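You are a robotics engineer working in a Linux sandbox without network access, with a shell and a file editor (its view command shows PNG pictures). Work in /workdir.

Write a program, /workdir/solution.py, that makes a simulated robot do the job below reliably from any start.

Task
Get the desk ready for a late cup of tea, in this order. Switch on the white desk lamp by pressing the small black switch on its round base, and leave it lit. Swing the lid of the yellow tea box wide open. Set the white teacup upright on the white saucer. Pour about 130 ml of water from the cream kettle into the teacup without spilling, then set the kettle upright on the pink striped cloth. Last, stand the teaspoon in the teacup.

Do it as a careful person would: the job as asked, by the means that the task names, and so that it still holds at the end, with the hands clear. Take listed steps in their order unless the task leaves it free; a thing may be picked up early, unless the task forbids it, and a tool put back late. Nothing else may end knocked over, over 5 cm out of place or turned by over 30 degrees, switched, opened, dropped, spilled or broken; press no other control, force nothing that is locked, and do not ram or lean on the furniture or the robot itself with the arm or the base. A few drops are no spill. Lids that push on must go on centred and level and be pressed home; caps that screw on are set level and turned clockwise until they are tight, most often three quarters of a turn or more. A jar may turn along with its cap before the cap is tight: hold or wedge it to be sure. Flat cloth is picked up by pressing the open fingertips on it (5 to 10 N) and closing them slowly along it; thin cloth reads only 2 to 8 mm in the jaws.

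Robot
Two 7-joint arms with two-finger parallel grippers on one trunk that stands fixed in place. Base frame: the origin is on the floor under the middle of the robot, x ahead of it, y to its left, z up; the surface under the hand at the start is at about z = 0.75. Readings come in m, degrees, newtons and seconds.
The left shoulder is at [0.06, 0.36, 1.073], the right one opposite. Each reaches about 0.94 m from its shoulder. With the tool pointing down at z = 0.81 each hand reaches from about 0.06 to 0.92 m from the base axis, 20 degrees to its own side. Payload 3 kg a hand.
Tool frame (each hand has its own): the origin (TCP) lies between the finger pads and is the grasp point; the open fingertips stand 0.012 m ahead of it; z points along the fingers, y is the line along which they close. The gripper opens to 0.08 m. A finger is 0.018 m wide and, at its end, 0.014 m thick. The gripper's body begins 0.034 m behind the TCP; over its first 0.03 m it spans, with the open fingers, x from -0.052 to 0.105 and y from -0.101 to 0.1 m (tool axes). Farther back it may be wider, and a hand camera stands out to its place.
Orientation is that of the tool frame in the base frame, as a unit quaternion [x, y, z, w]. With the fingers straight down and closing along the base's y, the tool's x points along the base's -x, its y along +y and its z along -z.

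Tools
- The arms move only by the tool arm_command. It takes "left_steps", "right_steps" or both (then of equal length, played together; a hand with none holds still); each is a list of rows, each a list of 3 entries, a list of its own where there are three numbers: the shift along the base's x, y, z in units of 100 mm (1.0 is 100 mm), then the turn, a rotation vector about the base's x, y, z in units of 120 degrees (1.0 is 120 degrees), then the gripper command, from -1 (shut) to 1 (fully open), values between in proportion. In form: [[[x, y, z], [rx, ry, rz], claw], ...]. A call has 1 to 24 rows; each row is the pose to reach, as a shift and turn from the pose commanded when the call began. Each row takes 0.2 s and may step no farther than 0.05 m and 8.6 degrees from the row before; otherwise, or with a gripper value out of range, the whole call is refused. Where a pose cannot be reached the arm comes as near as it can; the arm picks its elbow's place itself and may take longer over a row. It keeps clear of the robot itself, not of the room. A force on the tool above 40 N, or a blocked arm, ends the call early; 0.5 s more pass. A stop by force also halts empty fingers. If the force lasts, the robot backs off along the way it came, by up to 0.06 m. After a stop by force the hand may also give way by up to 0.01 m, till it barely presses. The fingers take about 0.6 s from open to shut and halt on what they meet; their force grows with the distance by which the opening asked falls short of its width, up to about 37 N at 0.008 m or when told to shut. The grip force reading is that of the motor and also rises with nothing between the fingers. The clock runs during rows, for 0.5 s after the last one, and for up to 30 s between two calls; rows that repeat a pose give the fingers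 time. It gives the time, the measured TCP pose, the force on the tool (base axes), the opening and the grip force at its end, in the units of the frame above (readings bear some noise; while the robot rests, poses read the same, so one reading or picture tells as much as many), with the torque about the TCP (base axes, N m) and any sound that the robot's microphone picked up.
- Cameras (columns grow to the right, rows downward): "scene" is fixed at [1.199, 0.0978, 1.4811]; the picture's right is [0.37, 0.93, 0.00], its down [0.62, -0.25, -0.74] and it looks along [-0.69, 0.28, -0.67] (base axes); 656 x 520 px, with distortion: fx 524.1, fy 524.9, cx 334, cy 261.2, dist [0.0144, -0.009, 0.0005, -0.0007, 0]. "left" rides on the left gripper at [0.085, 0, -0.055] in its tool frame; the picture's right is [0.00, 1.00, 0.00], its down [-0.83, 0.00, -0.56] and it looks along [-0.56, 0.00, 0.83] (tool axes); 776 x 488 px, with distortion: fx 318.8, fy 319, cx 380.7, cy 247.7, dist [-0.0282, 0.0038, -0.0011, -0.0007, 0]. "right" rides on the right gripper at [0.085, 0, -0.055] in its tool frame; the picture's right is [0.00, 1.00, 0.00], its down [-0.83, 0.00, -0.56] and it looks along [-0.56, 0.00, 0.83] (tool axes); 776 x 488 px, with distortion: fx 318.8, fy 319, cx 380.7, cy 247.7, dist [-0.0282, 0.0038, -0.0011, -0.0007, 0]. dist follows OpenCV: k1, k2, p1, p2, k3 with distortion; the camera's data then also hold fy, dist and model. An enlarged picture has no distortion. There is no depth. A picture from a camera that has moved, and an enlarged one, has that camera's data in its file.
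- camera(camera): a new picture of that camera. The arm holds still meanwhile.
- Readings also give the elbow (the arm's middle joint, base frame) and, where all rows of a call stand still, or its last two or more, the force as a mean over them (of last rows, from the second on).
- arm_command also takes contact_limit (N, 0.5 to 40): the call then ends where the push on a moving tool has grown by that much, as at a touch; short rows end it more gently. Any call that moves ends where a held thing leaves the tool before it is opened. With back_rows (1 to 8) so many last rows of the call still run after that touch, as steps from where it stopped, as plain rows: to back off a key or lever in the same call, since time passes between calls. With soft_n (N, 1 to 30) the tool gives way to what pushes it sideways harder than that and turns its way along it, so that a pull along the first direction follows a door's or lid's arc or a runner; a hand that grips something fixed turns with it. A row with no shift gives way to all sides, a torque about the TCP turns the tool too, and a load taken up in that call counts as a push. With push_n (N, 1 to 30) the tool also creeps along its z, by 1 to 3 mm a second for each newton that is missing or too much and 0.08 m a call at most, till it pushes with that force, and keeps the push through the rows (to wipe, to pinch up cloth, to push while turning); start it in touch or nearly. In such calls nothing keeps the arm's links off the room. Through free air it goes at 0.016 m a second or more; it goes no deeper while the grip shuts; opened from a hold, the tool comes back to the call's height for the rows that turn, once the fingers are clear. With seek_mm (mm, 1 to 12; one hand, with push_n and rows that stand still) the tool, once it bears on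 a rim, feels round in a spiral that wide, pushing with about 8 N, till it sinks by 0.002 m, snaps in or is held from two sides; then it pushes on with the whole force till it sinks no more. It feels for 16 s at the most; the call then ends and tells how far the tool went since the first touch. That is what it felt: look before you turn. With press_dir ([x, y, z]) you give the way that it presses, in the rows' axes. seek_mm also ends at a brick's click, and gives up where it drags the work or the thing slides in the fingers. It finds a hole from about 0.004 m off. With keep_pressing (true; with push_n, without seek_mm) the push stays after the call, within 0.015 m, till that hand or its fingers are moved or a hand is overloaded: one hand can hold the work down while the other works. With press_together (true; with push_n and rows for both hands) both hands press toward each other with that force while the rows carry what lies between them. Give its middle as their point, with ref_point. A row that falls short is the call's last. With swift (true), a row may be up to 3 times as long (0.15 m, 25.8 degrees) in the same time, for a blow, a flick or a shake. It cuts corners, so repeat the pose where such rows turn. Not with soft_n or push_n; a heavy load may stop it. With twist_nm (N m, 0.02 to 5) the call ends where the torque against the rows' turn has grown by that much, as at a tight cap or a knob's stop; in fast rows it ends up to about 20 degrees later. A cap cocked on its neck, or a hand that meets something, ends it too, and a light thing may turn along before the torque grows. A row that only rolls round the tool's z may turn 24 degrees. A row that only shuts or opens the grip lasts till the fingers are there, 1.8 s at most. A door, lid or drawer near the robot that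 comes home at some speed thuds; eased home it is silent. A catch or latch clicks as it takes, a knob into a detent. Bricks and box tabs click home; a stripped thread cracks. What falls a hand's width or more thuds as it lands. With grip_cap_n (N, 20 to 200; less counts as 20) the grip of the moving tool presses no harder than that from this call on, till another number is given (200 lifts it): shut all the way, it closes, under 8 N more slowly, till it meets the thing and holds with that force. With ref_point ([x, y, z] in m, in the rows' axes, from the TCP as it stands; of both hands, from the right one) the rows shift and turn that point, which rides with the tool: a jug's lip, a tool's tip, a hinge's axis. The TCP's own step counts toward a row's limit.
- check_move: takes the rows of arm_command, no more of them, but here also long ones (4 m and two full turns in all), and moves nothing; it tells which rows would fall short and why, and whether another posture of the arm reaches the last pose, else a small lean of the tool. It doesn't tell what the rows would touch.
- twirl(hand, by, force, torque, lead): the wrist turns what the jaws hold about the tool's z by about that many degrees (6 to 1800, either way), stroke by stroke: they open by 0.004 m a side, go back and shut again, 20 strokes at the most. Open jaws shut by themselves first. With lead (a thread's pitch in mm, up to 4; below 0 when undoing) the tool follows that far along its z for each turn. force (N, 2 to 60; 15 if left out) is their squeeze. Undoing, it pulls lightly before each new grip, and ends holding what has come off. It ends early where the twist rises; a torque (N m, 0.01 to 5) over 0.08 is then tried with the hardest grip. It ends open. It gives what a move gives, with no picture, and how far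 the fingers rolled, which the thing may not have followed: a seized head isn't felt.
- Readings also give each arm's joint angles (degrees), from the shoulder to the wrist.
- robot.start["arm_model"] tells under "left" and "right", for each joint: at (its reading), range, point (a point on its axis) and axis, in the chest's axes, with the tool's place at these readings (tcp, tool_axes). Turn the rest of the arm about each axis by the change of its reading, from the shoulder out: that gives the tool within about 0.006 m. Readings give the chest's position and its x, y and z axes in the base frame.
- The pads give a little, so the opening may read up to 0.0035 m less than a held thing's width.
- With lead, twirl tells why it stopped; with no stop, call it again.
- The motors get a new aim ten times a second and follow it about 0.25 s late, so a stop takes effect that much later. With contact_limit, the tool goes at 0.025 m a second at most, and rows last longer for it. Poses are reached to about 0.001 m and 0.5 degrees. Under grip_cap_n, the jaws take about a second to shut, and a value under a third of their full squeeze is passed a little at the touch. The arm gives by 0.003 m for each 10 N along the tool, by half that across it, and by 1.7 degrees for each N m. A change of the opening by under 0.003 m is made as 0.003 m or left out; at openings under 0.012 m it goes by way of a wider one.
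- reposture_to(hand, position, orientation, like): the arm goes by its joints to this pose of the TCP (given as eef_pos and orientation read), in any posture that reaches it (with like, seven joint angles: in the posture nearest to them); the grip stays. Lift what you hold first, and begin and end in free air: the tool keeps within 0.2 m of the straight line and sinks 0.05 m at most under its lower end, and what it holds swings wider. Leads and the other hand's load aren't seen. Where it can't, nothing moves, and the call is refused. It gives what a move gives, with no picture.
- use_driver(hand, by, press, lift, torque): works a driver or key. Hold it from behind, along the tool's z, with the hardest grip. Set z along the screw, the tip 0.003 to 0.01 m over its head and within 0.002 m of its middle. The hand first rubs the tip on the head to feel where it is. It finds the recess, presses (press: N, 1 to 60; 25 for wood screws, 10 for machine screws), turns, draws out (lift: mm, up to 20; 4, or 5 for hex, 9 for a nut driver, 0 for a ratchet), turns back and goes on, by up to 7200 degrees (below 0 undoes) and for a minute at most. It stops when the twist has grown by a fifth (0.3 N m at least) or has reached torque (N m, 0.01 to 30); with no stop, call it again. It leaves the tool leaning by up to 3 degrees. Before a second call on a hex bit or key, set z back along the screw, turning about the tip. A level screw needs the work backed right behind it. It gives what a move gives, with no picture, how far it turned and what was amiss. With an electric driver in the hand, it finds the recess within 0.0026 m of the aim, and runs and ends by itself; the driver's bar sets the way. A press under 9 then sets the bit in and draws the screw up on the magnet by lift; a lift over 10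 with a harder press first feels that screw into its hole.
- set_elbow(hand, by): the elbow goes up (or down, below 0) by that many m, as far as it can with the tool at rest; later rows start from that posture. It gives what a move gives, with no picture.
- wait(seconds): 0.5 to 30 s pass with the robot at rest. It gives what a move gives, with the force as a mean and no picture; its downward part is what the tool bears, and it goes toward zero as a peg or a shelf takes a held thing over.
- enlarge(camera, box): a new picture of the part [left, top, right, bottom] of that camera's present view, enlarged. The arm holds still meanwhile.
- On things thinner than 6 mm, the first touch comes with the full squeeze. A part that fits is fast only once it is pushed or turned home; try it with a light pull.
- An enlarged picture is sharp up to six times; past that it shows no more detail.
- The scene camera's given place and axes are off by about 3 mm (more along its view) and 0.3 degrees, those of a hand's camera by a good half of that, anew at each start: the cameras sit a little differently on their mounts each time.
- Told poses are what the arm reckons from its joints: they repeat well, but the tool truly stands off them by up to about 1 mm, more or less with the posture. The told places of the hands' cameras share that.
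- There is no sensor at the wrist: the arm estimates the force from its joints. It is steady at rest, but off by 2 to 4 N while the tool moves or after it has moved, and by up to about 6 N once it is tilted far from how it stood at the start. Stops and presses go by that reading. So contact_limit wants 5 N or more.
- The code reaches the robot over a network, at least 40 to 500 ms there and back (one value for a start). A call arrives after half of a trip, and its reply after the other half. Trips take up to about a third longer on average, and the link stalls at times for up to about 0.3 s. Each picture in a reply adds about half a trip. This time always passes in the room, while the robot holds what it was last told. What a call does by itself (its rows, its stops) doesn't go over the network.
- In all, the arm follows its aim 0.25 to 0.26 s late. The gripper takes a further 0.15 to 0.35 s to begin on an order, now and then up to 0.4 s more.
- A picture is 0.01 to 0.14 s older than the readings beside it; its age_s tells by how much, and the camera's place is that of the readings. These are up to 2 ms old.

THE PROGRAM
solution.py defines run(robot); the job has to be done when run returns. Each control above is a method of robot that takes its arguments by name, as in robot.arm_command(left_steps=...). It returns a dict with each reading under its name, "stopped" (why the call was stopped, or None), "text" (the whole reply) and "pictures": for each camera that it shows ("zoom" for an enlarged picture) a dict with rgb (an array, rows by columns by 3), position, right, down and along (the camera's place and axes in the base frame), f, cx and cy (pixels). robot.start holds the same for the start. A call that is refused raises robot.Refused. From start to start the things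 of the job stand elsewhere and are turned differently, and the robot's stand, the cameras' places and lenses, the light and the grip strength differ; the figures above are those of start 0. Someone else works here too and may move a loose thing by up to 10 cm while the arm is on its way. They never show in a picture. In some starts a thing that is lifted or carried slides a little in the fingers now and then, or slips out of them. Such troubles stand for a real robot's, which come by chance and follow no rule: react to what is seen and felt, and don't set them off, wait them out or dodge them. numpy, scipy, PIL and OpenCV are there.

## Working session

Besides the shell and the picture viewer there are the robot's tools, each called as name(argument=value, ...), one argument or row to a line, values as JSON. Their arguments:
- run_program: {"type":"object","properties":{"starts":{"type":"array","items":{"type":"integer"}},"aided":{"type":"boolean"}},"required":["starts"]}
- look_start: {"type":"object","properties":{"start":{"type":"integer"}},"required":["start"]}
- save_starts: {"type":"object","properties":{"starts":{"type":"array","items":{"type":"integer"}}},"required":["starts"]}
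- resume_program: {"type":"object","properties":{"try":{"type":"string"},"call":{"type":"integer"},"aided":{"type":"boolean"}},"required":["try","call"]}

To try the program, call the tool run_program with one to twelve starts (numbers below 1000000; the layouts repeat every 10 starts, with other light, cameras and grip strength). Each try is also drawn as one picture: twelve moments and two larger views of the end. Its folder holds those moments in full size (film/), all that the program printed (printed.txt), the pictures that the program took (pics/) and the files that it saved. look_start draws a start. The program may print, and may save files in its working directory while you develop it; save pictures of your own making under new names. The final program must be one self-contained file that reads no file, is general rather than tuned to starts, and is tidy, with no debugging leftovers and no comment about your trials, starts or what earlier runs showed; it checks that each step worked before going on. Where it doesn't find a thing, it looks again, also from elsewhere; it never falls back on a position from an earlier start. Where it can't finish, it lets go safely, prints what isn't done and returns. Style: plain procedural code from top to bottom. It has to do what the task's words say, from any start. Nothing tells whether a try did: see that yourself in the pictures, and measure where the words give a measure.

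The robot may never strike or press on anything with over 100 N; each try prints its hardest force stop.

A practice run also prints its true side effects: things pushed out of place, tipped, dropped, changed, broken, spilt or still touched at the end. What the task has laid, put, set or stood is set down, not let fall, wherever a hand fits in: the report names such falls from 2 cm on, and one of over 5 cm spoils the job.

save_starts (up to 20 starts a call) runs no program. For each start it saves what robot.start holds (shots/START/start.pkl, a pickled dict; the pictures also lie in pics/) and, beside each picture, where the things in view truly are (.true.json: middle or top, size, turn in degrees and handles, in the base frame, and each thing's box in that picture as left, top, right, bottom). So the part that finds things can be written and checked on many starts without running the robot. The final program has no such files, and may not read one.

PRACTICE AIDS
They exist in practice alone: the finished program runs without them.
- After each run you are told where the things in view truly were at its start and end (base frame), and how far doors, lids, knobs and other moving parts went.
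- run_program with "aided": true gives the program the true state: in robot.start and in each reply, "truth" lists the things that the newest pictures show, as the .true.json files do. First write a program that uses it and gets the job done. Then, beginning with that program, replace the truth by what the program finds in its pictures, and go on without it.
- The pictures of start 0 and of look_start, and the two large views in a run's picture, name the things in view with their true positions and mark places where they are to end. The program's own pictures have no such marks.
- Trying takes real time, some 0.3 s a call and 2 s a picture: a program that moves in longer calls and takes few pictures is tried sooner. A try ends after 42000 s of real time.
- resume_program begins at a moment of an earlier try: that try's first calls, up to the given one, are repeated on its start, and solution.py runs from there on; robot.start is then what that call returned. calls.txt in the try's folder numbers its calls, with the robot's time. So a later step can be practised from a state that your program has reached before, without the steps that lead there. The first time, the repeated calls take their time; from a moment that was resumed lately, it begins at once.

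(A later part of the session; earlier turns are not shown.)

run_program(
  starts=[58],
  aided=true,
)

```text
start 58: the program ran to its end; ended at 110 s after 44 calls; force stops 0; side effects: scale power was changed; scale power was pressed out of turn; picture: runs/038_start58/film.png
truly, at the start (base frame, m): desk lamp switch middle [0.893, -0.116, 0.772], slid to -0.0 (shut 0.0, open 0.002); tea box lid middle [0.649, -0.07, 0.8], turned to -0.0 degrees (shut 0.0, open 115.0); teacup middle [0.516, -0.038, 0.781], turned 2.0 degrees; saucer middle [0.57, -0.24, 0.76], turned -90.0 degrees; kettle middle [0.338, -0.106, 0.848], turned 80.0 degrees; dish cloth middle [0.41, -0.45, 0.753], its own corners [[0.334, -0.373, 0.751], [0.333, -0.38, 0.753], [0.337, -0.379, 0.754], [0.341, -0.376, 0.756]], 27% lying open; teaspoon middle [0.604, -0.439, 0.757], turned 170.0 degrees; kettle lid middle [0.333, -0.134, 0.949], turned to -0.0 degrees (shut 0.0, open 82.0); kettle switch middle [0.438, -0.099, 0.772], turned to -0.0 degrees (shut 0.0, open 14.0); scale power key middle [0.588, -0.504, 0.766], slid to -0.0 (shut 0.0, open 0.002); tea box middle [0.65, -0.07, 0.774], turned -90.0 degrees; desk scale middle [0.656, -0.57, 0.759], turned -98.0 degrees; scale tare key middle [0.573, -0.615, 0.766], slid to -0.0 (shut 0.0, open 0.002); game console middle [0.74, -0.26, 0.767], turned -90.0 degrees; wallet middle [0.775, -0.4, 0.759], turned -78.0 degrees
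truly, at the end (base frame, m): desk lamp switch middle [0.893, -0.116, 0.772], slid to -0.0 (shut 0.0, open 0.002); tea box lid middle [0.649, -0.07, 0.8], turned to -0.0 degrees (shut 0.0, open 115.0); teacup middle [0.691, -0.572, 0.8], turned 1.0 degrees; saucer middle [0.57, -0.24, 0.76], turned -90.0 degrees; kettle middle [0.338, -0.106, 0.848], turned 80.0 degrees; dish cloth middle [0.41, -0.45, 0.753], its own corners [[0.334, -0.373, 0.751], [0.333, -0.38, 0.753], [0.337, -0.379, 0.754], [0.341, -0.376, 0.756]], 27% lying open; teaspoon middle [0.604, -0.439, 0.757], turned 170.0 degrees
truly, parts that move: desk lamp switch slides from 0 (shut) to 2 (open) mm: -0 at the start, -0 to -0 on the way, -0 at the end; tea box lid turns from 0 (shut) to 115 (open) degrees: -0 at the start, -0 to -0 on the way, -0 at the end; kettle lid turns from 0 (shut) to 82 (open) degrees: -0 at the start, -0 to -0 on the way, -0 at the end; kettle switch turns from 0 (shut) to 14 (open) degrees: -0 at the start, -0 to -0 on the way, -0 at the end; scale power key slides from 0 (shut) to 2 (open) mm: -0 at the start, -0 to 0.5 on the way, -0 at the end; scale tare key slides from 0 (shut) to 2 (open) mm: -0 at the start, -0 to -0 on the way, -0 at the end
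```

```bash
cd /workdir && cat runs/038_start58/log.txt; ls runs/038_start58/pics | tail -20
```

```text
[48/68]       power ['heard: click', 'stopped in row 12 (right hand): the force on t'] F [-0.9 -0.1  4.8] off [ 0.  0. 13.]
[56/78] SCALE bare 5
[56/82]   plan x right ease 0.96 cost 0.34
[96/129]       lower ['stopped in row 12 (right hand): the force on t'] F [ 0.7 -0.8  0.6] off [1. 0. 9.]
[108/145] SCALE cup 8
[108/148] LEVEL on scale [0, 0]
024_right.json
024_right.png
025_zoom.json
025_zoom.png
049_scene.json
049_scene.png
051_scene.json
051_scene.png
052_zoom.json
052_zoom.png
053_right.json
053_right.png
054_zoom.json
054_zoom.png
055_scene.json
055_scene.png
056_zoom.json
056_zoom.png
057_zoom.json
057_zoom.png
```

```bash
cd /workdir && cat dev/src/c_things.py dev/src/f_look.py
```

```text
# ---------------------------------------------------------------- the things' bulk

# Each thing has its own frame: z up from its foot, x towards the handle, the spoon's bowl, the
# box's opening edge or the lamp's shade. Cylinders are given by their two ends and their radius.
BULK = {
    "kettle": [((0, 0, 0), (0, 0, 0.06), 0.079), ((0, 0, 0.06), (0, 0, 0.12), 0.074),
               ((0, 0, 0.12), (0, 0, 0.165), 0.069), ((0, 0, 0.165), (0, 0, 0.206), 0.064),
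               ((-0.06, 0, 0.17), (-0.06, 0, 0.199), 0.022), ((-0.015, 0, 0.2), (-0.015, 0, 0.229), 0.014),
               ((0.06, 0, 0.181), (0.125, 0, 0.181), 0.013), ((0.129, 0, 0.04), (0.124, 0, 0.18), 0.014),
               ((0.07, 0, 0.04), (0.125, 0, 0.05), 0.014), ((0.053, -0.092, 0.01), (0.053, -0.092, 0.028), 0.02)],
    "cup": [((0, 0, 0), (0, 0, 0.063), 0.044), ((0.056, 0, 0.01), (0.056, 0, 0.057), 0.014)],
    "saucer": [((0, 0, 0), (0, 0, 0.021), 0.076)],
    "box": [((0, y, 0), (0, y, 0.051), 0.039) for y in (-0.022, 0.022)],
    "lid": [((-0.045, y, 0.05), (-0.045, y, 0.112), 0.022) for y in (-0.03, 0, 0.03)],
    "lamp base": [((0, 0, 0), (0, 0, 0.02), 0.087)],
    "lamp": [((0, 0, 0), (0, 0, 0.06), 0.022), ((0, 0, 0.04), (-0.047, 0, 0.28), 0.026),
             ((-0.055, 0, 0.26), (0.18, 0, 0.41), 0.026), ((0.175, 0, 0.455), (0.2, 0, 0.38), 0.04),
             ((0.203, 0, 0.385), (0.226, 0, 0.32), 0.078)],
}
# Where the tall things may be as long as they have not been seen.
UNSEEN = {"kettle": (np.array([0.55, 0, DESK]), np.array([0.55, 0, DESK + 0.23]), 0.8),
          "lamp": (np.array([1.0, 0, DESK]), np.array([1.0, 0, DESK + 0.46]), 0.5)}
TRUNK = [(np.array([-0.05, 0, 0.6]), np.array([-0.05, 0, 1.9]), 0.06)]
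# Balls that wrap a thing that is carried.
LOADS = {
    "kettle": np.array([[*p, 0.011] for p in ring(0.068, 0.01, 22)] + [[*p, 0.012] for p in ring(0.05, 0.19, 12)]
                       + [[0, 0, 0.072, 0.073], [0, 0, 0.105, 0.07], [0, 0, 0.14, 0.066], [-0.068, 0, 0.188, 0.011],
                          [-0.015, 0, 0.216, 0.013], [0.053, -0.092, 0.02, 0.02], [0.1, 0, 0.04, 0.014]]
                       + [[0.127, 0, z, 0.015] for z in (0.05, 0.08, 0.11, 0.14, 0.17)]),
    "cup": np.array([[0, 0, 0.038, 0.04], [0.054, 0, 0.038, 0.016]] + [[*p, 0.008] for p in ring(0.037, 0.056, 10)]),
    "spoon": np.array([[x, 0, 0.006, 0.005] for x in (-0.066, -0.045, 0, 0.02)] + [[x, 0, 0.008, 0.011] for x in (0.04, 0.058)]),
}
# What the jaws read when they hold a thing, and how far they are opened to take it.
WIDTHS = {"kettle": (0.018, 0.028), "cup": (0.0015, 0.009), "spoon": (0.001, 0.012)}
OPENINGS = {"kettle": 0.046, "cup": 0.03, "spoon": 0.03}

SWITCH = np.array([0.029, 0.0466, 0.023])
SHADE = np.array([[0.187, 0, 0.42, 0.05], [0.215, 0, 0.345, 0.08]])
HINGE = np.array([-0.03, 0, 0.05])
WELL = 0.006
SPOUT = np.array([-0.079, 0, 0.196])
TOE = np.array([-0.071, 0, 0])
SPOON_TIP = np.array([0.07, 0, 0.008])


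def obstacles():
    """The cylinders, in the base frame, of all that stands about and is not in a hand."""
    things = dict(state["things"])
    things["lamp base"] = things.get("lamp")
    things["lid"] = things.get("box") if state["lid open"] else None
    cylinders = {"trunk": TRUNK, **{name: [space] for name, space in UNSEEN.items() if name not in things}}
    for name, shape in BULK.items():
        if things.get(name) is not None and name not in (state["left"]["holds"], state["right"]["holds"]):
            cylinders[name] = [(*placed([foot, top], things[name]), radius) for foot, top, radius in shape]
    return cylinders


def load_of(name, grip):
    """The thing's balls in the tool frame; grip is the tool's pose in the thing's frame."""
    return np.column_stack([placed(LOADS[name][:, :3], inverse(grip)), LOADS[name][:, 3]])


def sight_gap(eyes, points, centres, radii):
    """How far the lines from the eyes to the points pass from the balls: (eyes, points, balls)."""
    rays = points[None] - eyes[:, None]
    lengths = np.linalg.norm(rays, axis=-1, keepdims=True)
    offsets = centres[None] - eyes[:, None]
    along = (rays / lengths) @ np.swapaxes(offsets, 1, 2)
    beyond = along - np.clip(along, 0, lengths)
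    squares = (offsets ** 2).sum(axis=-1)[:, None] - along ** 2 + beyond ** 2
    return np.sqrt(np.maximum(squares, 0)) - radii


# ---------------------------------------------------------------- looking

THINGS = ("kettle", "cup", "saucer", "lamp", "box", "cloth", "spoon")
# How far a thing tends to slip in the fingers, along and about the tool's axes.
SLIPS = {"cup": np.array([0.003, 0.001, 0.005, 0.03, 0.14, 0.04]), "kettle": np.array([0.003, 0.001, 0.003, 0.05, 0.05, 0.03])}


def look(camera):
    return view_of(state["robot"].camera(camera=camera)["pictures"][camera], camera)


def box_round(view, points):
    corners = pixels(view, points)
    return [int(side) for side in (*np.maximum(corners.min(axis=0), 0), *np.minimum(corners.max(axis=0), view["size"]))]


def enlarged(camera, box):
    return view_of(state["robot"].enlarge(camera=camera, box=box)["pictures"]["zoom"], camera)


def within(place, distance):
    return lambda places: np.linalg.norm((places - place)[..., :2], axis=-1) < distance


def keep(name, pose):
    """Note where a thing stands. A cup in the saucer and a kettle on the cloth stand a little higher."""
    under, height = {"cup": ("saucer", WELL), "kettle": ("cloth", 0.003)}.get(name, (None, 0))
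    on_it = under in state["things"] and within(pose[0], 0.03)(state["things"][under][0])
    state["things"][name] = standing(pose[0], yaw_of(pose), height * on_it)


def is_plain(name, sighting, strictness=1.0):
    return sighting["match"] > strictness * LOOKS[name]["least"] and sighting["seen"] > 0.2


def likeliest(name, sightings, misses=()):
    """The strongest sighting. It counts less where it is far from before, turned otherwise, or was missed from close by."""
    before = state["things"].get(name)
    for sighting in sightings:
        pose = sighting["pose"]
        if sighting["match"] < 0.8:
            sighting["match"] *= 0.85 ** sum(within(place, 0.025)(pose[0]) for place in misses)
        if before:
            sighting["evidence"] *= 1 - (0.25 if name == "box" else 0.06) * min(1, abs(wrap(yaw_of(pose) - yaw_of(before))) / 0.6)
            sighting["evidence"] *= 1 if within(before[0], 0.13)(pose[0]) else 0.5
    return strongest([sighting for sighting in sightings if is_plain(name, sighting)] or sightings)[0]


def magnified(views, name, sighting):
    """The sighting of a small thing as it holds up in enlarged pictures."""
    pose = sighting["pose"]
    showing = [view for view in views if in_sight(view, placed(ring(0.04, 0.01, 8), pose), but=(name,)).mean() > 0.4]
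    showing.sort(key=lambda view: -sharpness(view, pose[0]))
    closer = [enlarged(view["camera"], box_round(view, placed(ring(0.14, 0, 12), pose))) for view in showing[:2]]
    return settled(closer, name, pose, 0.008, 0.1) if closer else sighting


def locate(views, name, thorough):
    """Find a thing in the cameras' present views and note its place. Tells whether it was seen."""
    before = state["things"].get(name)
    found = [settled(views, name, before, 0.005, 0.05)] if before else []
    if thorough or not found:
        found += search(views, name, within(np.zeros(3), 1.2), before[0][2] - DESK if before else 0)
    elif found[0]["seen"] > 0.3 and not is_plain(name, found[0]):
        found += search(views, name, within(before[0], 0.13))
    sure = thorough and name == "spoon"
    if sure:
        found = [magnified(views, name, sighting) for sighting in strongest(found)[:4]]
    sighting = likeliest(name, found, state["misses"][name]) if found else None
    if not sighting or not is_plain(name, sighting, 1.25 if sure else 1):
        return False
    pose, exact = sighting["pose"], state["exact"].get(name)
    if exact and within(exact[0], 0.012)(pose[0]):
        pose = exact if name in ("kettle", "box", "lamp", "spoon") and near(exact, pose, 0.02, 0.2) else (exact[0], pose[1])
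    keep(name, pose)
    return True


def take_stock(views):
    """Bring the places of the things up to date. The lamp is left alone, since it looks quite different once lit."""
    state["views"] = views
    for name in THINGS:
        if name not in (state["left"]["holds"], state["right"]["holds"]) and not (name == "lamp" and name in state["things"]):
            locate(views, name, thorough=False)


def turn_cup(view, place, thought):
    """The cup's pose with its handle where that stands out against the desk, else as it was thought to point."""
    arc = ((0.05, 0.052), (0.055, 0.052), (0.061, 0.047), (0.0635, 0.04), (0.06, 0.03))
    points = place + np.vstack([ring(radius, height, 120) for radius, height in arc])
    beside = in_sight(view, points, but=("cup",))
    beside &= ~behind(SHAPES["cup"][:1], view["eye"] - place, points - place + 0.1 * unit(points - view["eye"]))
    wood = look_up(view, 0, points[None], DIRECTIONS + WOOD)[0]
    bare, covered = ((share * beside).reshape(len(arc), -1).mean(axis=0) for share in (wood, 1 - wood))
    score = covered * np.sqrt(np.roll(bare, 7) * np.roll(bare, -7))
    score = (np.roll(score, 1) + score + np.roll(score, -1)) / 3
    return place, spin(UP, np.radians(3 * score.argmax())) if score.max() > 0.45 else thought[1]


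def look_closely(name, hand):
    """Place a thing exactly, by the camera of a hand that is near it. Tells whether it was there."""
    thought, view = state["things"][name], look(hand)
    found = [settled([view], name, thought, shift, turn) for shift, turn in ((0.002, 0.02), (0.006, 0.07), (0.012, 0.12))]
    sighting = likeliest(name, found + search([view], name, within(thought[0], 0.13), thought[0][2] - DESK))
    as_thought = within(thought[0], 0.015)(sighting["pose"][0])
    if not is_plain(name, sighting, 0.75 if as_thought else 1):
        state["misses"][name].append(thought[0])
        return False
    state["misses"][name].clear()
    keep(name, turn_cup(view, sighting["pose"][0], thought) if name == "cup" else sighting["pose"])
    state["exact"][name] = state["things"][name]
    return True


def align_scene(name):
    """Tell from a thing that has been placed exactly where the scene camera really is."""
    view, exact = state["views"][0], state["things"][name]
    sighting = settled([view], name, exact, 0.008, 0.03)
    if sighting["match"] > 0.7 and sighting["seen"] > 0.25 and within(exact[0], 0.02)(sighting["pose"][0]):
        state["scene eyes"].append(view["eye"] + (exact[0] - sighting["pose"][0]) * [1, 1, 0])


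def look_at_load(hand):
    """See how the thing sits in the fingers. Tells whether it has slipped so far that its way must be planned anew."""
    arm, view, thought = state[hand], look(hand), held_pose(hand)
    name, grip = arm["holds"], arm["grip"]
    poses = [fit([view], name, thought, size * SLIPS[name], grip, rounds=12) for size in (0.5, 0.5, 1, 1, 2, 2, 3)]
    poses = [fit([view], name, pose, 0.3 * SLIPS[name], grip, rounds=8) for pose in poses]
    (match, _, _), pose = max(((likeness(view, name, pose), pose) for pose in poses), key=lambda pair: pair[0][2])
    if match > 0.6 and (name == "kettle" or not near(pose, thought, 0.005, 0.08)):
        arm["grip"] = joined(inverse(pose), pose_of(hand))
        arm["load"] = load_of(name, arm["grip"])
    return not near(held_pose(hand), thought, 0.016, 0.17)


def desk_is_bare(points):
    """Whether each of these points of the desk shows as plain wood in one of the latest views."""
    points = np.reshape(points, (-1, 3))
    wood = [in_sight(view, points) * look_up(view, 1, points[None], DIRECTIONS + WOOD)[0] for view in state["views"]]
    return bool((np.max(wood, axis=0) > 0.5).all())


def warmth(points):
    """How warm the light is at these points, in each of the latest views that shows them."""
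    values = []
    for view in state["views"]:
        columns, rows = np.clip(np.round(pixels(view, points)).astype(int), 0, view["size"] - 1).T
        values.append(np.where(in_sight(view, points), view["tones"][rows, columns] @ [0, 1, -1], np.nan))
    return np.array(values)


def note_darkness():
    pool = placed(np.vstack([ring(radius, 0, int(400 * radius), (0.3, 0)) for radius in (0.04, 0.08, 0.12, 0.16)]), state["things"]["lamp"])
    state["darkness"] = pool, warmth(pool)


def lamp_is_lit():
    pool, before = state["darkness"]
    return np.nanmedian(warmth(pool) - before) > 0.1


def lid_angle(hand):
    """How far the box's lid stands open."""
    view, angles, evidence = look(hand), np.radians(np.arange(0, 121, 12)), []
    for angle in angles:
        SHAPES["box"] = box_shape(angle)
        evidence.append(settled([view], "box", state["things"]["box"], 0.004, 0.03)["evidence"])
    SHAPES["box"] = box_shape(angles[np.argmax(evidence)])
    return angles[np.argmax(evidence)]


def spoon_stands(hand):
    """Whether the spoon's handle is seen leaning out of the cup."""
    view, cup = look(hand), state["things"]["cup"][0]
    del state["things"]["spoon"]
    for yaw in np.radians(np.arange(0, 360, 12)):
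        leaning = joined((cup, spin(UP, yaw)), (np.array([-0.036, 0, 0.05]), spin([0, 1, 0], np.radians(44))))
        pose = fit([view], "raised spoon", leaning, np.array([0.003, 0.003, 0.003, 0.15, 0.04, 0.06]), rounds=8)
        match, share, _ = likeness(view, "raised spoon", pose)
        if match > 0.6 and share > 0.2:
            return True
    return False
```

```bash
cd /workdir && cat dev/src/m_hands.py dev/src/n_steps.py
```

```text
# ---------------------------------------------------------------- what the steps share

def camera_pose(eye, target, down):
    """The tool's pose that puts its camera at eye, looking at target, with this way down in the picture."""
    along = unit(target - eye)
    down = unit(down - along * (down @ along))
    axes = np.column_stack([np.cross(down, along), down, along]) @ CAMERA_AXES.T
    return eye - axes @ CAMERA_PLACE, axes


def lookouts(hand, eyes, target, cost):
    """Plans, best first, that point the hand's camera at target and leave the scene camera its view."""
    choices = []
    for eye in eyes:
        across = unit(np.cross(UP, target - eye) + 1e-6)
        choices += [dict(pose=camera_pose(eye, target, down), cost=cost(eye) + extra)
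                    for down, extra in ((UP + 0.1 * np.cross(across, UP), 0), (across, 0.1), (-across, 0.1))]
    plans = open_plans(choices, hands=(hand,), seeds=6, floor=0.1)
    watched = np.array([target] + [pose[0] + 0.04 * UP for pose in state["things"].values()])
    for plan in plans:
        centres, radii = arm_balls(hand, plan["first"][None])
        hidden = sight_gap(state["scene eye"][None], watched, centres[0], radii)[0].min(axis=1) < 0.05
        plan["cost"] += 0.3 * hidden[0] + 0.15 * hidden[1:].sum()
    return sorted(plans, key=worth, reverse=True)


def go_home(hand):
    """Take the arm high up on its own side, where its camera overlooks the desk."""
    arm = state[hand]
    if "home" not in arm:
        side = 1 if hand == "left" else -1
        known = [pose[0] for pose in state["things"].values()] or [np.array([0.55, 0, DESK])]
        eyes = [np.array([x, side * y, z]) for x in (0.15, 0.25, 0.35) for y in (0.5, 0.58, 0.66) for z in (1.3, 1.4)]
        plans = lookouts(hand, eyes, np.mean(known, axis=0), lambda eye: eye[0] - abs(eye[1]))
        if not plans:
            raise Failed(f"no resting place for the {hand} arm")
        arm["home"] = plans[0]["first"]
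    if np.abs(posture(hand) - arm["home"]).max() > 0.1:
        travel(hand, arm["home"])


def seek(name):
    """Look for a thing from other places with a free hand, first where it was seen last. Tells whether it was found."""
    spots = [np.array([x, y, DESK]) for x, y in ((0.5, -0.25), (0.5, 0.15), (0.75, -0.1), (0.4, -0.55), (0.35, -0.05), (0.6, 0.4))]
    spots = [state["things"][name][0]] * 2 + spots[:2] if name in state["things"] else spots
    used = []
    for spot in spots:
        eyes = [spot + point for point in np.vstack([ring(0.1, 0.42, 6), ring(0.27, 0.36, 10)])]
        balls = np.vstack([np.zeros((1, 4))] + [np.column_stack([centres[0], radii]) for centres, radii in
                                                (arm_balls(hand, posture(hand)[None]) for hand in HANDS if state[hand]["holds"])])

        def cost(eye):
            return 1 - unhidden(eye, spot + ring(0.05, 0.02, 8), balls, but=(name,)).mean() + sum(within(eye, 0.2)(old) for old in used)

        plans = [plan for hand in HANDS if not state[hand]["holds"] for plan in lookouts(hand, eyes, spot, cost)[:1]]
        for plan in sorted(plans, key=worth)[-1:]:
            travel(plan["hand"], plan["first"])
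            used.append(plan["pose"][0])
            found = locate([look(plan["hand"])], name, thorough=True)
            go_home(plan["hand"])
            if found:
                return True
    return False


def survey(*needed):
    """Look round with all cameras. What is needed is searched for all over the desk, if need be from elsewhere."""
    take_stock([look(camera) for camera in ("scene", *HANDS)])
    find(*needed)


def find(*names):
    for name in names:
        if not locate(state["views"], name, thorough=True) and not seek(name) and name not in state["things"]:
            raise Failed(f"the {name} is nowhere to be seen")


def best(plans, what):
    if not plans:
        raise Failed(f"no way to {what}")
    return plans[0]


def approach(name, planner, plans=None):
    """Take a hand to where its plan begins, and look at the thing from there and from each of the plan's stations.

    Gives the plan and a function that moves a planned pose along with where the thing turned out to be.
    """
    for _ in range(4):
        plan, thought = best(plans or planner(), f"get at the {name}"), state["things"][name]
        hand, way_back, plans = plan["hand"], [], None

        def follow_thing(pose):
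            return joined(state["things"][name], joined(inverse(thought), pose))

        set_jaws(hand, plan["opening"])
        travel(hand, plan["first"])
        for station in [None, *plan.get("stations", ())]:
            if station is not None:
                way_back.insert(0, pose_of(hand))
                move(hand, follow_thing(station))
            if not look_closely(name, hand) or not near(follow_thing(plan["aim"]), plan["aim"], 0.02, np.radians(15)):
                break
        else:
            align_scene(name)
            return plan, follow_thing
        state["doubt"] += 0.1
        if way_back:
            move(hand, *way_back)
        go_home(hand)
        survey(name)
    raise Failed(f"the {name} was never where it had been seen")


def plan_grasp(name, grips, stations):
    """Plans that end with the open fingers round the thing.

    Each of the grips is a dict: the tool's pose in the thing's frame, a cost and perhaps the nudge that the
    closing fingers give the thing. A station lies so far back and up from the grip.
    """
    choices = []
    for option in grips:
        aim = joined(joined(state["things"][name], option.get("nudge", UNMOVED)), option["grip"])
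        first, *others = [raised(backed(aim, back), up) for back, up in stations]
        choices.append(dict(option, pose=first, stations=others, aim=aim, opening=OPENINGS[name]))
    plans = open_plans(choices, seeds=max(16, 500 // len(choices)), opening=OPENINGS[name])
    return extend(plans, "in", lambda plan: [dict(way=[*plan["stations"], plan["aim"]])],
                  touching=(name,), floor=None, opening=OPENINGS[name])


def plan_carry(plans, name, leg, options, count=30, touching=()):
    """Add a leg with the thing in the hand; options(plan, its pose) lists dicts with the thing's stops."""
    def tool_options(plan):
        return [{**option, leg + " stops": option["stops"], "way": [joined(stop, plan["grip"]) for stop in option["stops"]]}
                for option in options(plan, joined(plan["pose"], inverse(plan["grip"])))]

    return extend(plans, leg, tool_options, count, touching=touching, gone=(name,), floor=None,
                  opening=np.mean(WIDTHS[name]), load=lambda plan: load_of(name, plan["grip"]))


def plan_release(plans, name, touching=()):
    return extend(plans, "out", lambda plan: [dict(way=[backed(plan["pose"], 0.07)])],
                  touching=touching, gone=(name,), floor=None, opening=OPENINGS[name])


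def plan_held(hand):
    return plan_from_here(hand, grip=state[hand]["grip"])


def grasp(name, planner, plans=None):
    """Take a thing in the fingers. Gives the plan and the function that fits its poses to the thing."""
    plan, follow_thing = approach(name, planner, plans)
    hand, aim = plan["hand"], follow_thing(plan["aim"])
    if name == "spoon":
        if glide(hand, raised(aim, -0.005), step=0.001, contact_limit=6):
            move(hand, raised(pose_of(hand), 0.0015))
    else:
        move(hand, aim, step=0.008, contact_limit=10)
    if not WIDTHS[name][0] < set_jaws(hand, 0) < WIDTHS[name][1]:
        set_jaws(hand, OPENINGS[name])
        raise Failed(f"the fingers missed the {name}")
    grip = joined(inverse(joined(state["things"][name], plan.get("nudge", UNMOVED))), pose_of(hand))
    state[hand].update(holds=name, grip=grip, load=load_of(name, grip))
    state[hand]["trail"] = [held_pose(hand)]
    return plan, follow_thing


def is_pinched(hand):
    least, most = WIDTHS[state[hand]["holds"]]
    return least < reading(hand, "width") < most


def check_hold(hand):
    """Make sure that the thing is still between the pads. Tells whether it sits there as before."""
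    name = state[hand]["holds"]
    if not is_pinched(hand):
        raise Failed(f"the {name} slipped off the pads")
    return name not in SLIPS or not look_at_load(hand)


def held_pose(hand):
    return joined(pose_of(hand), inverse(state[hand]["grip"]))


def carry(hand, *poses, **options):
    """Take what the hand holds through these poses of its own, on a way that has to be free."""
    state[hand]["trail"] += through([held_pose(hand), *poses])
    move(hand, *[joined(pose, state[hand]["grip"]) for pose in poses], **options)


def carry_watchfully(hand, stops, **options):
    """Carry in stages, with a check of the hold after each. Tells whether it got through without a slip."""
    way = through([held_pose(hand), *stops], 0.02, 0.12)
    for stage in np.array_split(np.arange(len(way)), (len(way) + 4) // 5):
        carry(hand, *way[stage[0]:stage[-1] + 1], **options)
        if not check_hold(hand):
            return False
    return True


def lower(hand, pose, spare=0.008):
    """Let what the hand holds down on to its pose, or that much deeper, until it touches."""
    glide(hand, raised(joined(pose, state[hand]["grip"]), -spare), step=0.0015, contact_limit=6)


def let_go(hand):
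    """Open the fingers and draw them back."""
    arm = state[hand]
    name = arm["holds"]
    keep(name, held_pose(hand))
    arm.update(holds=None, load=np.zeros((0, 4)))
    set_jaws(hand, OPENINGS[name], rows=5)
    move(hand, backed(pose_of(hand), 0.07), step=0.008)


def put_back(hand):
    """Take what the hand holds back the way it came; if that is barred, set it down where it is."""
    trail, grip, now = state[hand]["trail"], state[hand]["grip"], held_pose(hand)
    latest = np.round([np.linalg.norm(place - now[0]) + 0.1 * np.linalg.norm(turn_between(axes, now[1])) for place, axes in trail], 2).argmin()
    if glide(hand, *[joined(pose, grip) for pose in trail[latest::-1]], step=0.012, angle=0.05, contact_limit=20):
        now = held_pose(hand)
        glide(hand, joined(standing(now[0], yaw_of(now)), grip), step=0.005, angle=0.03, contact_limit=15)


def withdraw(hand):
    """After a failed attempt: put back what the hand holds and take the hand clear."""
    if state[hand]["holds"]:
        # A kettle that has slid off the pads may still hang behind them, which its weight tells.
        if is_pinched(hand) or (state[hand]["holds"] == "kettle" and reading(hand, "force")[2] < -5):
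            put_back(hand)
        let_go(hand)
    elif room(hand, posture(hand)[None])[0] < 0.015:
        glide(hand, backed(pose_of(hand), 0.06), step=0.008, contact_limit=15)
    go_home(hand)


def plan_shift(name, grasps, goals, ways, planner, least):
    """Plans to set a thing at one of the goals, where the planner finds more ease than least.

    ways(pose, goal) lists dicts with the thing's stops.
    """
    was, chosen = state["things"][name], []
    for goal in goals[state["attempt"]:] + goals[:state["attempt"]]:
        plans = plan_release(plan_carry(grasps, name, "shift", lambda plan, pose: ways(pose, goal)), name)
        if plans:
            state["things"][name] = goal
            ease = min(plans[0]["ease"] + 0.3, max([plan["ease"] for plan in planner()], default=0))
            state["things"][name] = was
            if ease > least + 0.1:
                least, chosen = ease, plans
        if least > 0.6:
            break
    return chosen


def make_room(planner, name, shift_planner, wanted):
    """The planner's plans; while they have less ease than wanted, the named thing is shifted first."""
    plans = planner()
    for _ in range(2):
        ease = plans[0]["ease"] if plans else 0
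        shifts = shift_planner(ease) if ease < wanted and name in state["things"] else []
        if not shifts:
            break
        plan, follow_thing = grasp(name, lambda: shift_planner(0), shifts)
        hand, stops = plan["hand"], [follow_thing(stop) for stop in plan["shift stops"]]
        if name == "kettle":
            carry(hand, *stops, step=0.008, angle=0.06, rest=2)
        else:
            carry(hand, *stops[:-1], raised(stops[-1], 0.008), step=0.012, angle=0.08)
            check_hold(hand)
            lower(hand, stops[-1], spare=0.005)
        let_go(hand)
        seen = look_closely(name, hand)
        go_home(hand)
        if not seen:
            survey(name)
        plans = planner()
    return plans


# ---------------------------------------------------------------- the lamp

def plan_lamp():
    """Press with the shut fingers or, for more reach, with the lower finger of the open hand."""
    switch, plans = placed(SWITCH, state["things"]["lamp"]), []
    for opening, leans, rolls in ((0, (0, 15, 30, 42, 52), (0, 160, 180, 200)), (0.08, (45, 52, 60), (160, 175, 185, 200))):
        choices = []
        for lean, turn, roll in np.radians(list(product(leans, range(0, 360, 15), rolls))):
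            fingers = heading(turn) * np.sin(lean) - UP * np.cos(lean)
            axes = spin(fingers, roll) @ tool_axes(fingers, heading(turn + np.pi / 2))
            low = -np.clip(axes[2, :2] / 0.3, -1, 1)
            corner = [0.007 * low[0], np.sign(low[1]) * 0.047 + 0.003 * low[1] if opening else 0.009 * low[1], 0.012]
            aim = switch - axes @ corner, axes
            choices.append(dict(pose=raised(backed(aim, 0.06), 0.015), aim=aim, opening=opening, cost=0.35 * lean + opening))
        plans += extend(open_plans(choices, count=400, seeds=12, opening=opening, floor=0.03), "press",
                        lambda plan: [dict(way=[raised(plan["aim"], 0.01), raised(plan["aim"], -0.004)])],
                        touching=("lamp base",), floor=None, opening=opening)
    return best_plans(plans, 1)


def switch_on_lamp():
    find("lamp")
    if "darkness" not in state:
        note_darkness()
    plan, follow_thing = approach("lamp", plan_lamp)
    hand, aim = plan["hand"], follow_thing(plan["aim"])
    start = pose_of(hand)
    move(hand, raised(aim, 0.009), step=0.012)
    glide(hand, raised(aim, -0.018), step=0.0015, contact_limit=(14, 24, 32, 32)[state["attempt"]])
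    move(hand, raised(aim, 0.012), start, step=0.012)
    go_home(hand)


# ---------------------------------------------------------------- the tea box

def lid_way(lean, side, push):
    """In the box's frame: tool poses that hook the lid's edge with the fingertips and swing it back."""
    axes = tool_axes([-np.sin(lean), 0, -np.cos(lean)], np.array([0, 1.0, 0]))
    corner = axes @ [0.008, 0, 0.011]
    way = [(0.037, 0.039), (0.03 - push, 0.039), (0.03 - push, 0.048)]
    for angle in np.radians(np.arange(10, 115, 13)):
        radius = np.interp(angle, np.radians([0, 30, 60, 114]), [0.06, 0.055, 0.052, 0.045])
        way.append((HINGE[0] - push + radius * np.cos(angle - 0.03), HINGE[2] + radius * np.sin(angle - 0.03)))
    way += [(-0.03, 0.105), (0, 0.14)]
    return [(np.array([x, side, z]) - corner, axes) for x, z in way]


def plan_lid():
    choices = []
    for lean in np.radians([12, 20, 30, 40, 48]):
        for side in (0, -0.012, 0.012):
            way = [joined(state["things"]["box"], pose) for pose in lid_way(lean, side, 0.004)]
            choices.append(dict(pose=raised(backed(way[0], 0.03), 0.04), aim=way[1], swing=way, opening=0,
                                cost=abs(lean - 0.75) + 25 * abs(side)))
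    return extend(open_plans(choices, seeds=40, opening=0, gone=("lid",)), "swing", lambda plan: [dict(way=plan["swing"])],
                  touching=("box",), gone=("lid",), floor=None, opening=0)


def open_tea_box():
    find("box")
    plan, follow_thing = approach("box", plan_lid, make_room(plan_lid, "cup", plan_cup_shift, 0.05))
    hand, way = plan["hand"], [follow_thing(pose) for pose in plan["swing"]]
    state["lid open"] = True
    move(hand, way[0], step=0.008, contact_limit=10)
    glide(hand, way[1], step=0.002, contact_limit=6)
    move(hand, *way[2:-2], step=0.003, rest=2, contact_limit=15)
    move(hand, *way[-2:], step=0.01)
    state["lid angle"] = lid_angle(hand)
    go_home(hand)


# ---------------------------------------------------------------- the cup

def plan_cup_grasp():
    """Grips from above on the cup's wall, away from its handle."""
    grips = [dict(grip=(heading(turn) * 0.04 + UP * 0.044, tool_axes(-UP - 0.14 * heading(turn), side * heading(turn))),
                  cost=0.1 * max(0, np.cos(turn))) for turn, side in product(np.radians(range(60, 301, 20)), (1, -1))]
    return plan_grasp("cup", grips, ((0.078, 0), (0.037, 0)))


def plan_cup_shift(least):
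    """Plans that set the cup a little farther from the tea box."""
    cup, goals = state["things"]["cup"], []
    for distance, turn in product((0.05, 0.09), np.radians([0, 40, -40, 80, -80])):
        goal = standing(cup[0] + distance * heading(bearing(cup[0] - state["things"]["box"][0]) + turn), yaw_of(cup))
        if desk_is_bare([point for point in placed(ring(0.04, 0, 10), goal) if np.linalg.norm(point - cup[0]) > 0.05]):
            goals.append(goal)
    return plan_shift("cup", plan_cup_grasp(), goals, lambda pose, goal: [dict(stops=[raised(pose, 0.02), raised(goal, 0.02), goal])],
                      plan_lid, least)


def plan_cup_way(plans):
    """Add the way on to the saucer: low over the desk, straight or round what stands between."""
    goal = state["things"]["saucer"][0]

    def over(plan, cup):
        yaw, aside, found = yaw_of(cup), np.cross(UP, unit(goal - cup[0] + 1e-6)), []
        to_kettle = unit(state["things"].get("kettle", cup)[0] - goal + 1e-6)
        for height, detour, turn in product((0.04, 0.125), (0, -0.06, 0.06, -0.13, 0.13), (0, -0.7, 0.7, -1.5, 1.5)):
            stops = [standing(cup[0], yaw, height), standing((cup[0] + goal) / 2 + detour * aside, yaw + turn / 2, height),
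                     standing(goal, yaw + turn, height), standing(goal, yaw + turn, 0.04)]
            crowding = max(0, heading(yaw + turn) @ to_kettle - 0.3)
            found.append(dict(stops=stops, cost=5 * height + abs(detour) + 0.1 * abs(turn) + 0.6 * crowding))
        return found

    plans = plan_carry(plans, "cup", "over", over, touching=("saucer",))
    plans = plan_carry(plans, "cup", "on", lambda plan, cup: [dict(stops=[raised(cup, WELL - 0.04)])], touching=("saucer",))
    return plan_release(plans, "cup", touching=("saucer",))


def stands_on(name, under, distance):
    things = state["things"]
    return name in things and under in things and within(things[under][0], distance)(things[name][0])


def set_cup_on_saucer():
    find("cup", "saucer")
    hand = grasp("cup", lambda: plan_cup_way(plan_cup_grasp()))[0]["hand"]
    state["free spots"].append(state["things"]["cup"][0])
    carry(hand, raised(held_pose(hand), 0.015), step=0.005)
    check_hold(hand)
    for _ in range(6):
        survey("saucer")
        stops = best(plan_cup_way(plan_held(hand)), "carry the cup to the saucer")["over stops"]
        if (carry_watchfully(hand, stops, step=0.012, angle=0.06) and look_closely("saucer", hand)
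                and within(stops[-1][0], 0.02)(state["things"]["saucer"][0])):
            break
    else:
        raise Failed("the cup could not be brought over the saucer")
    seat = standing(state["things"]["saucer"][0], yaw_of(held_pose(hand)), WELL)
    carry(hand, raised(seat, 0.02), raised(seat, 0.008), step=0.006)
    lower(hand, seat)
    let_go(hand)
    look_closely("saucer", hand)
    look_closely("cup", hand)
    go_home(hand)
```

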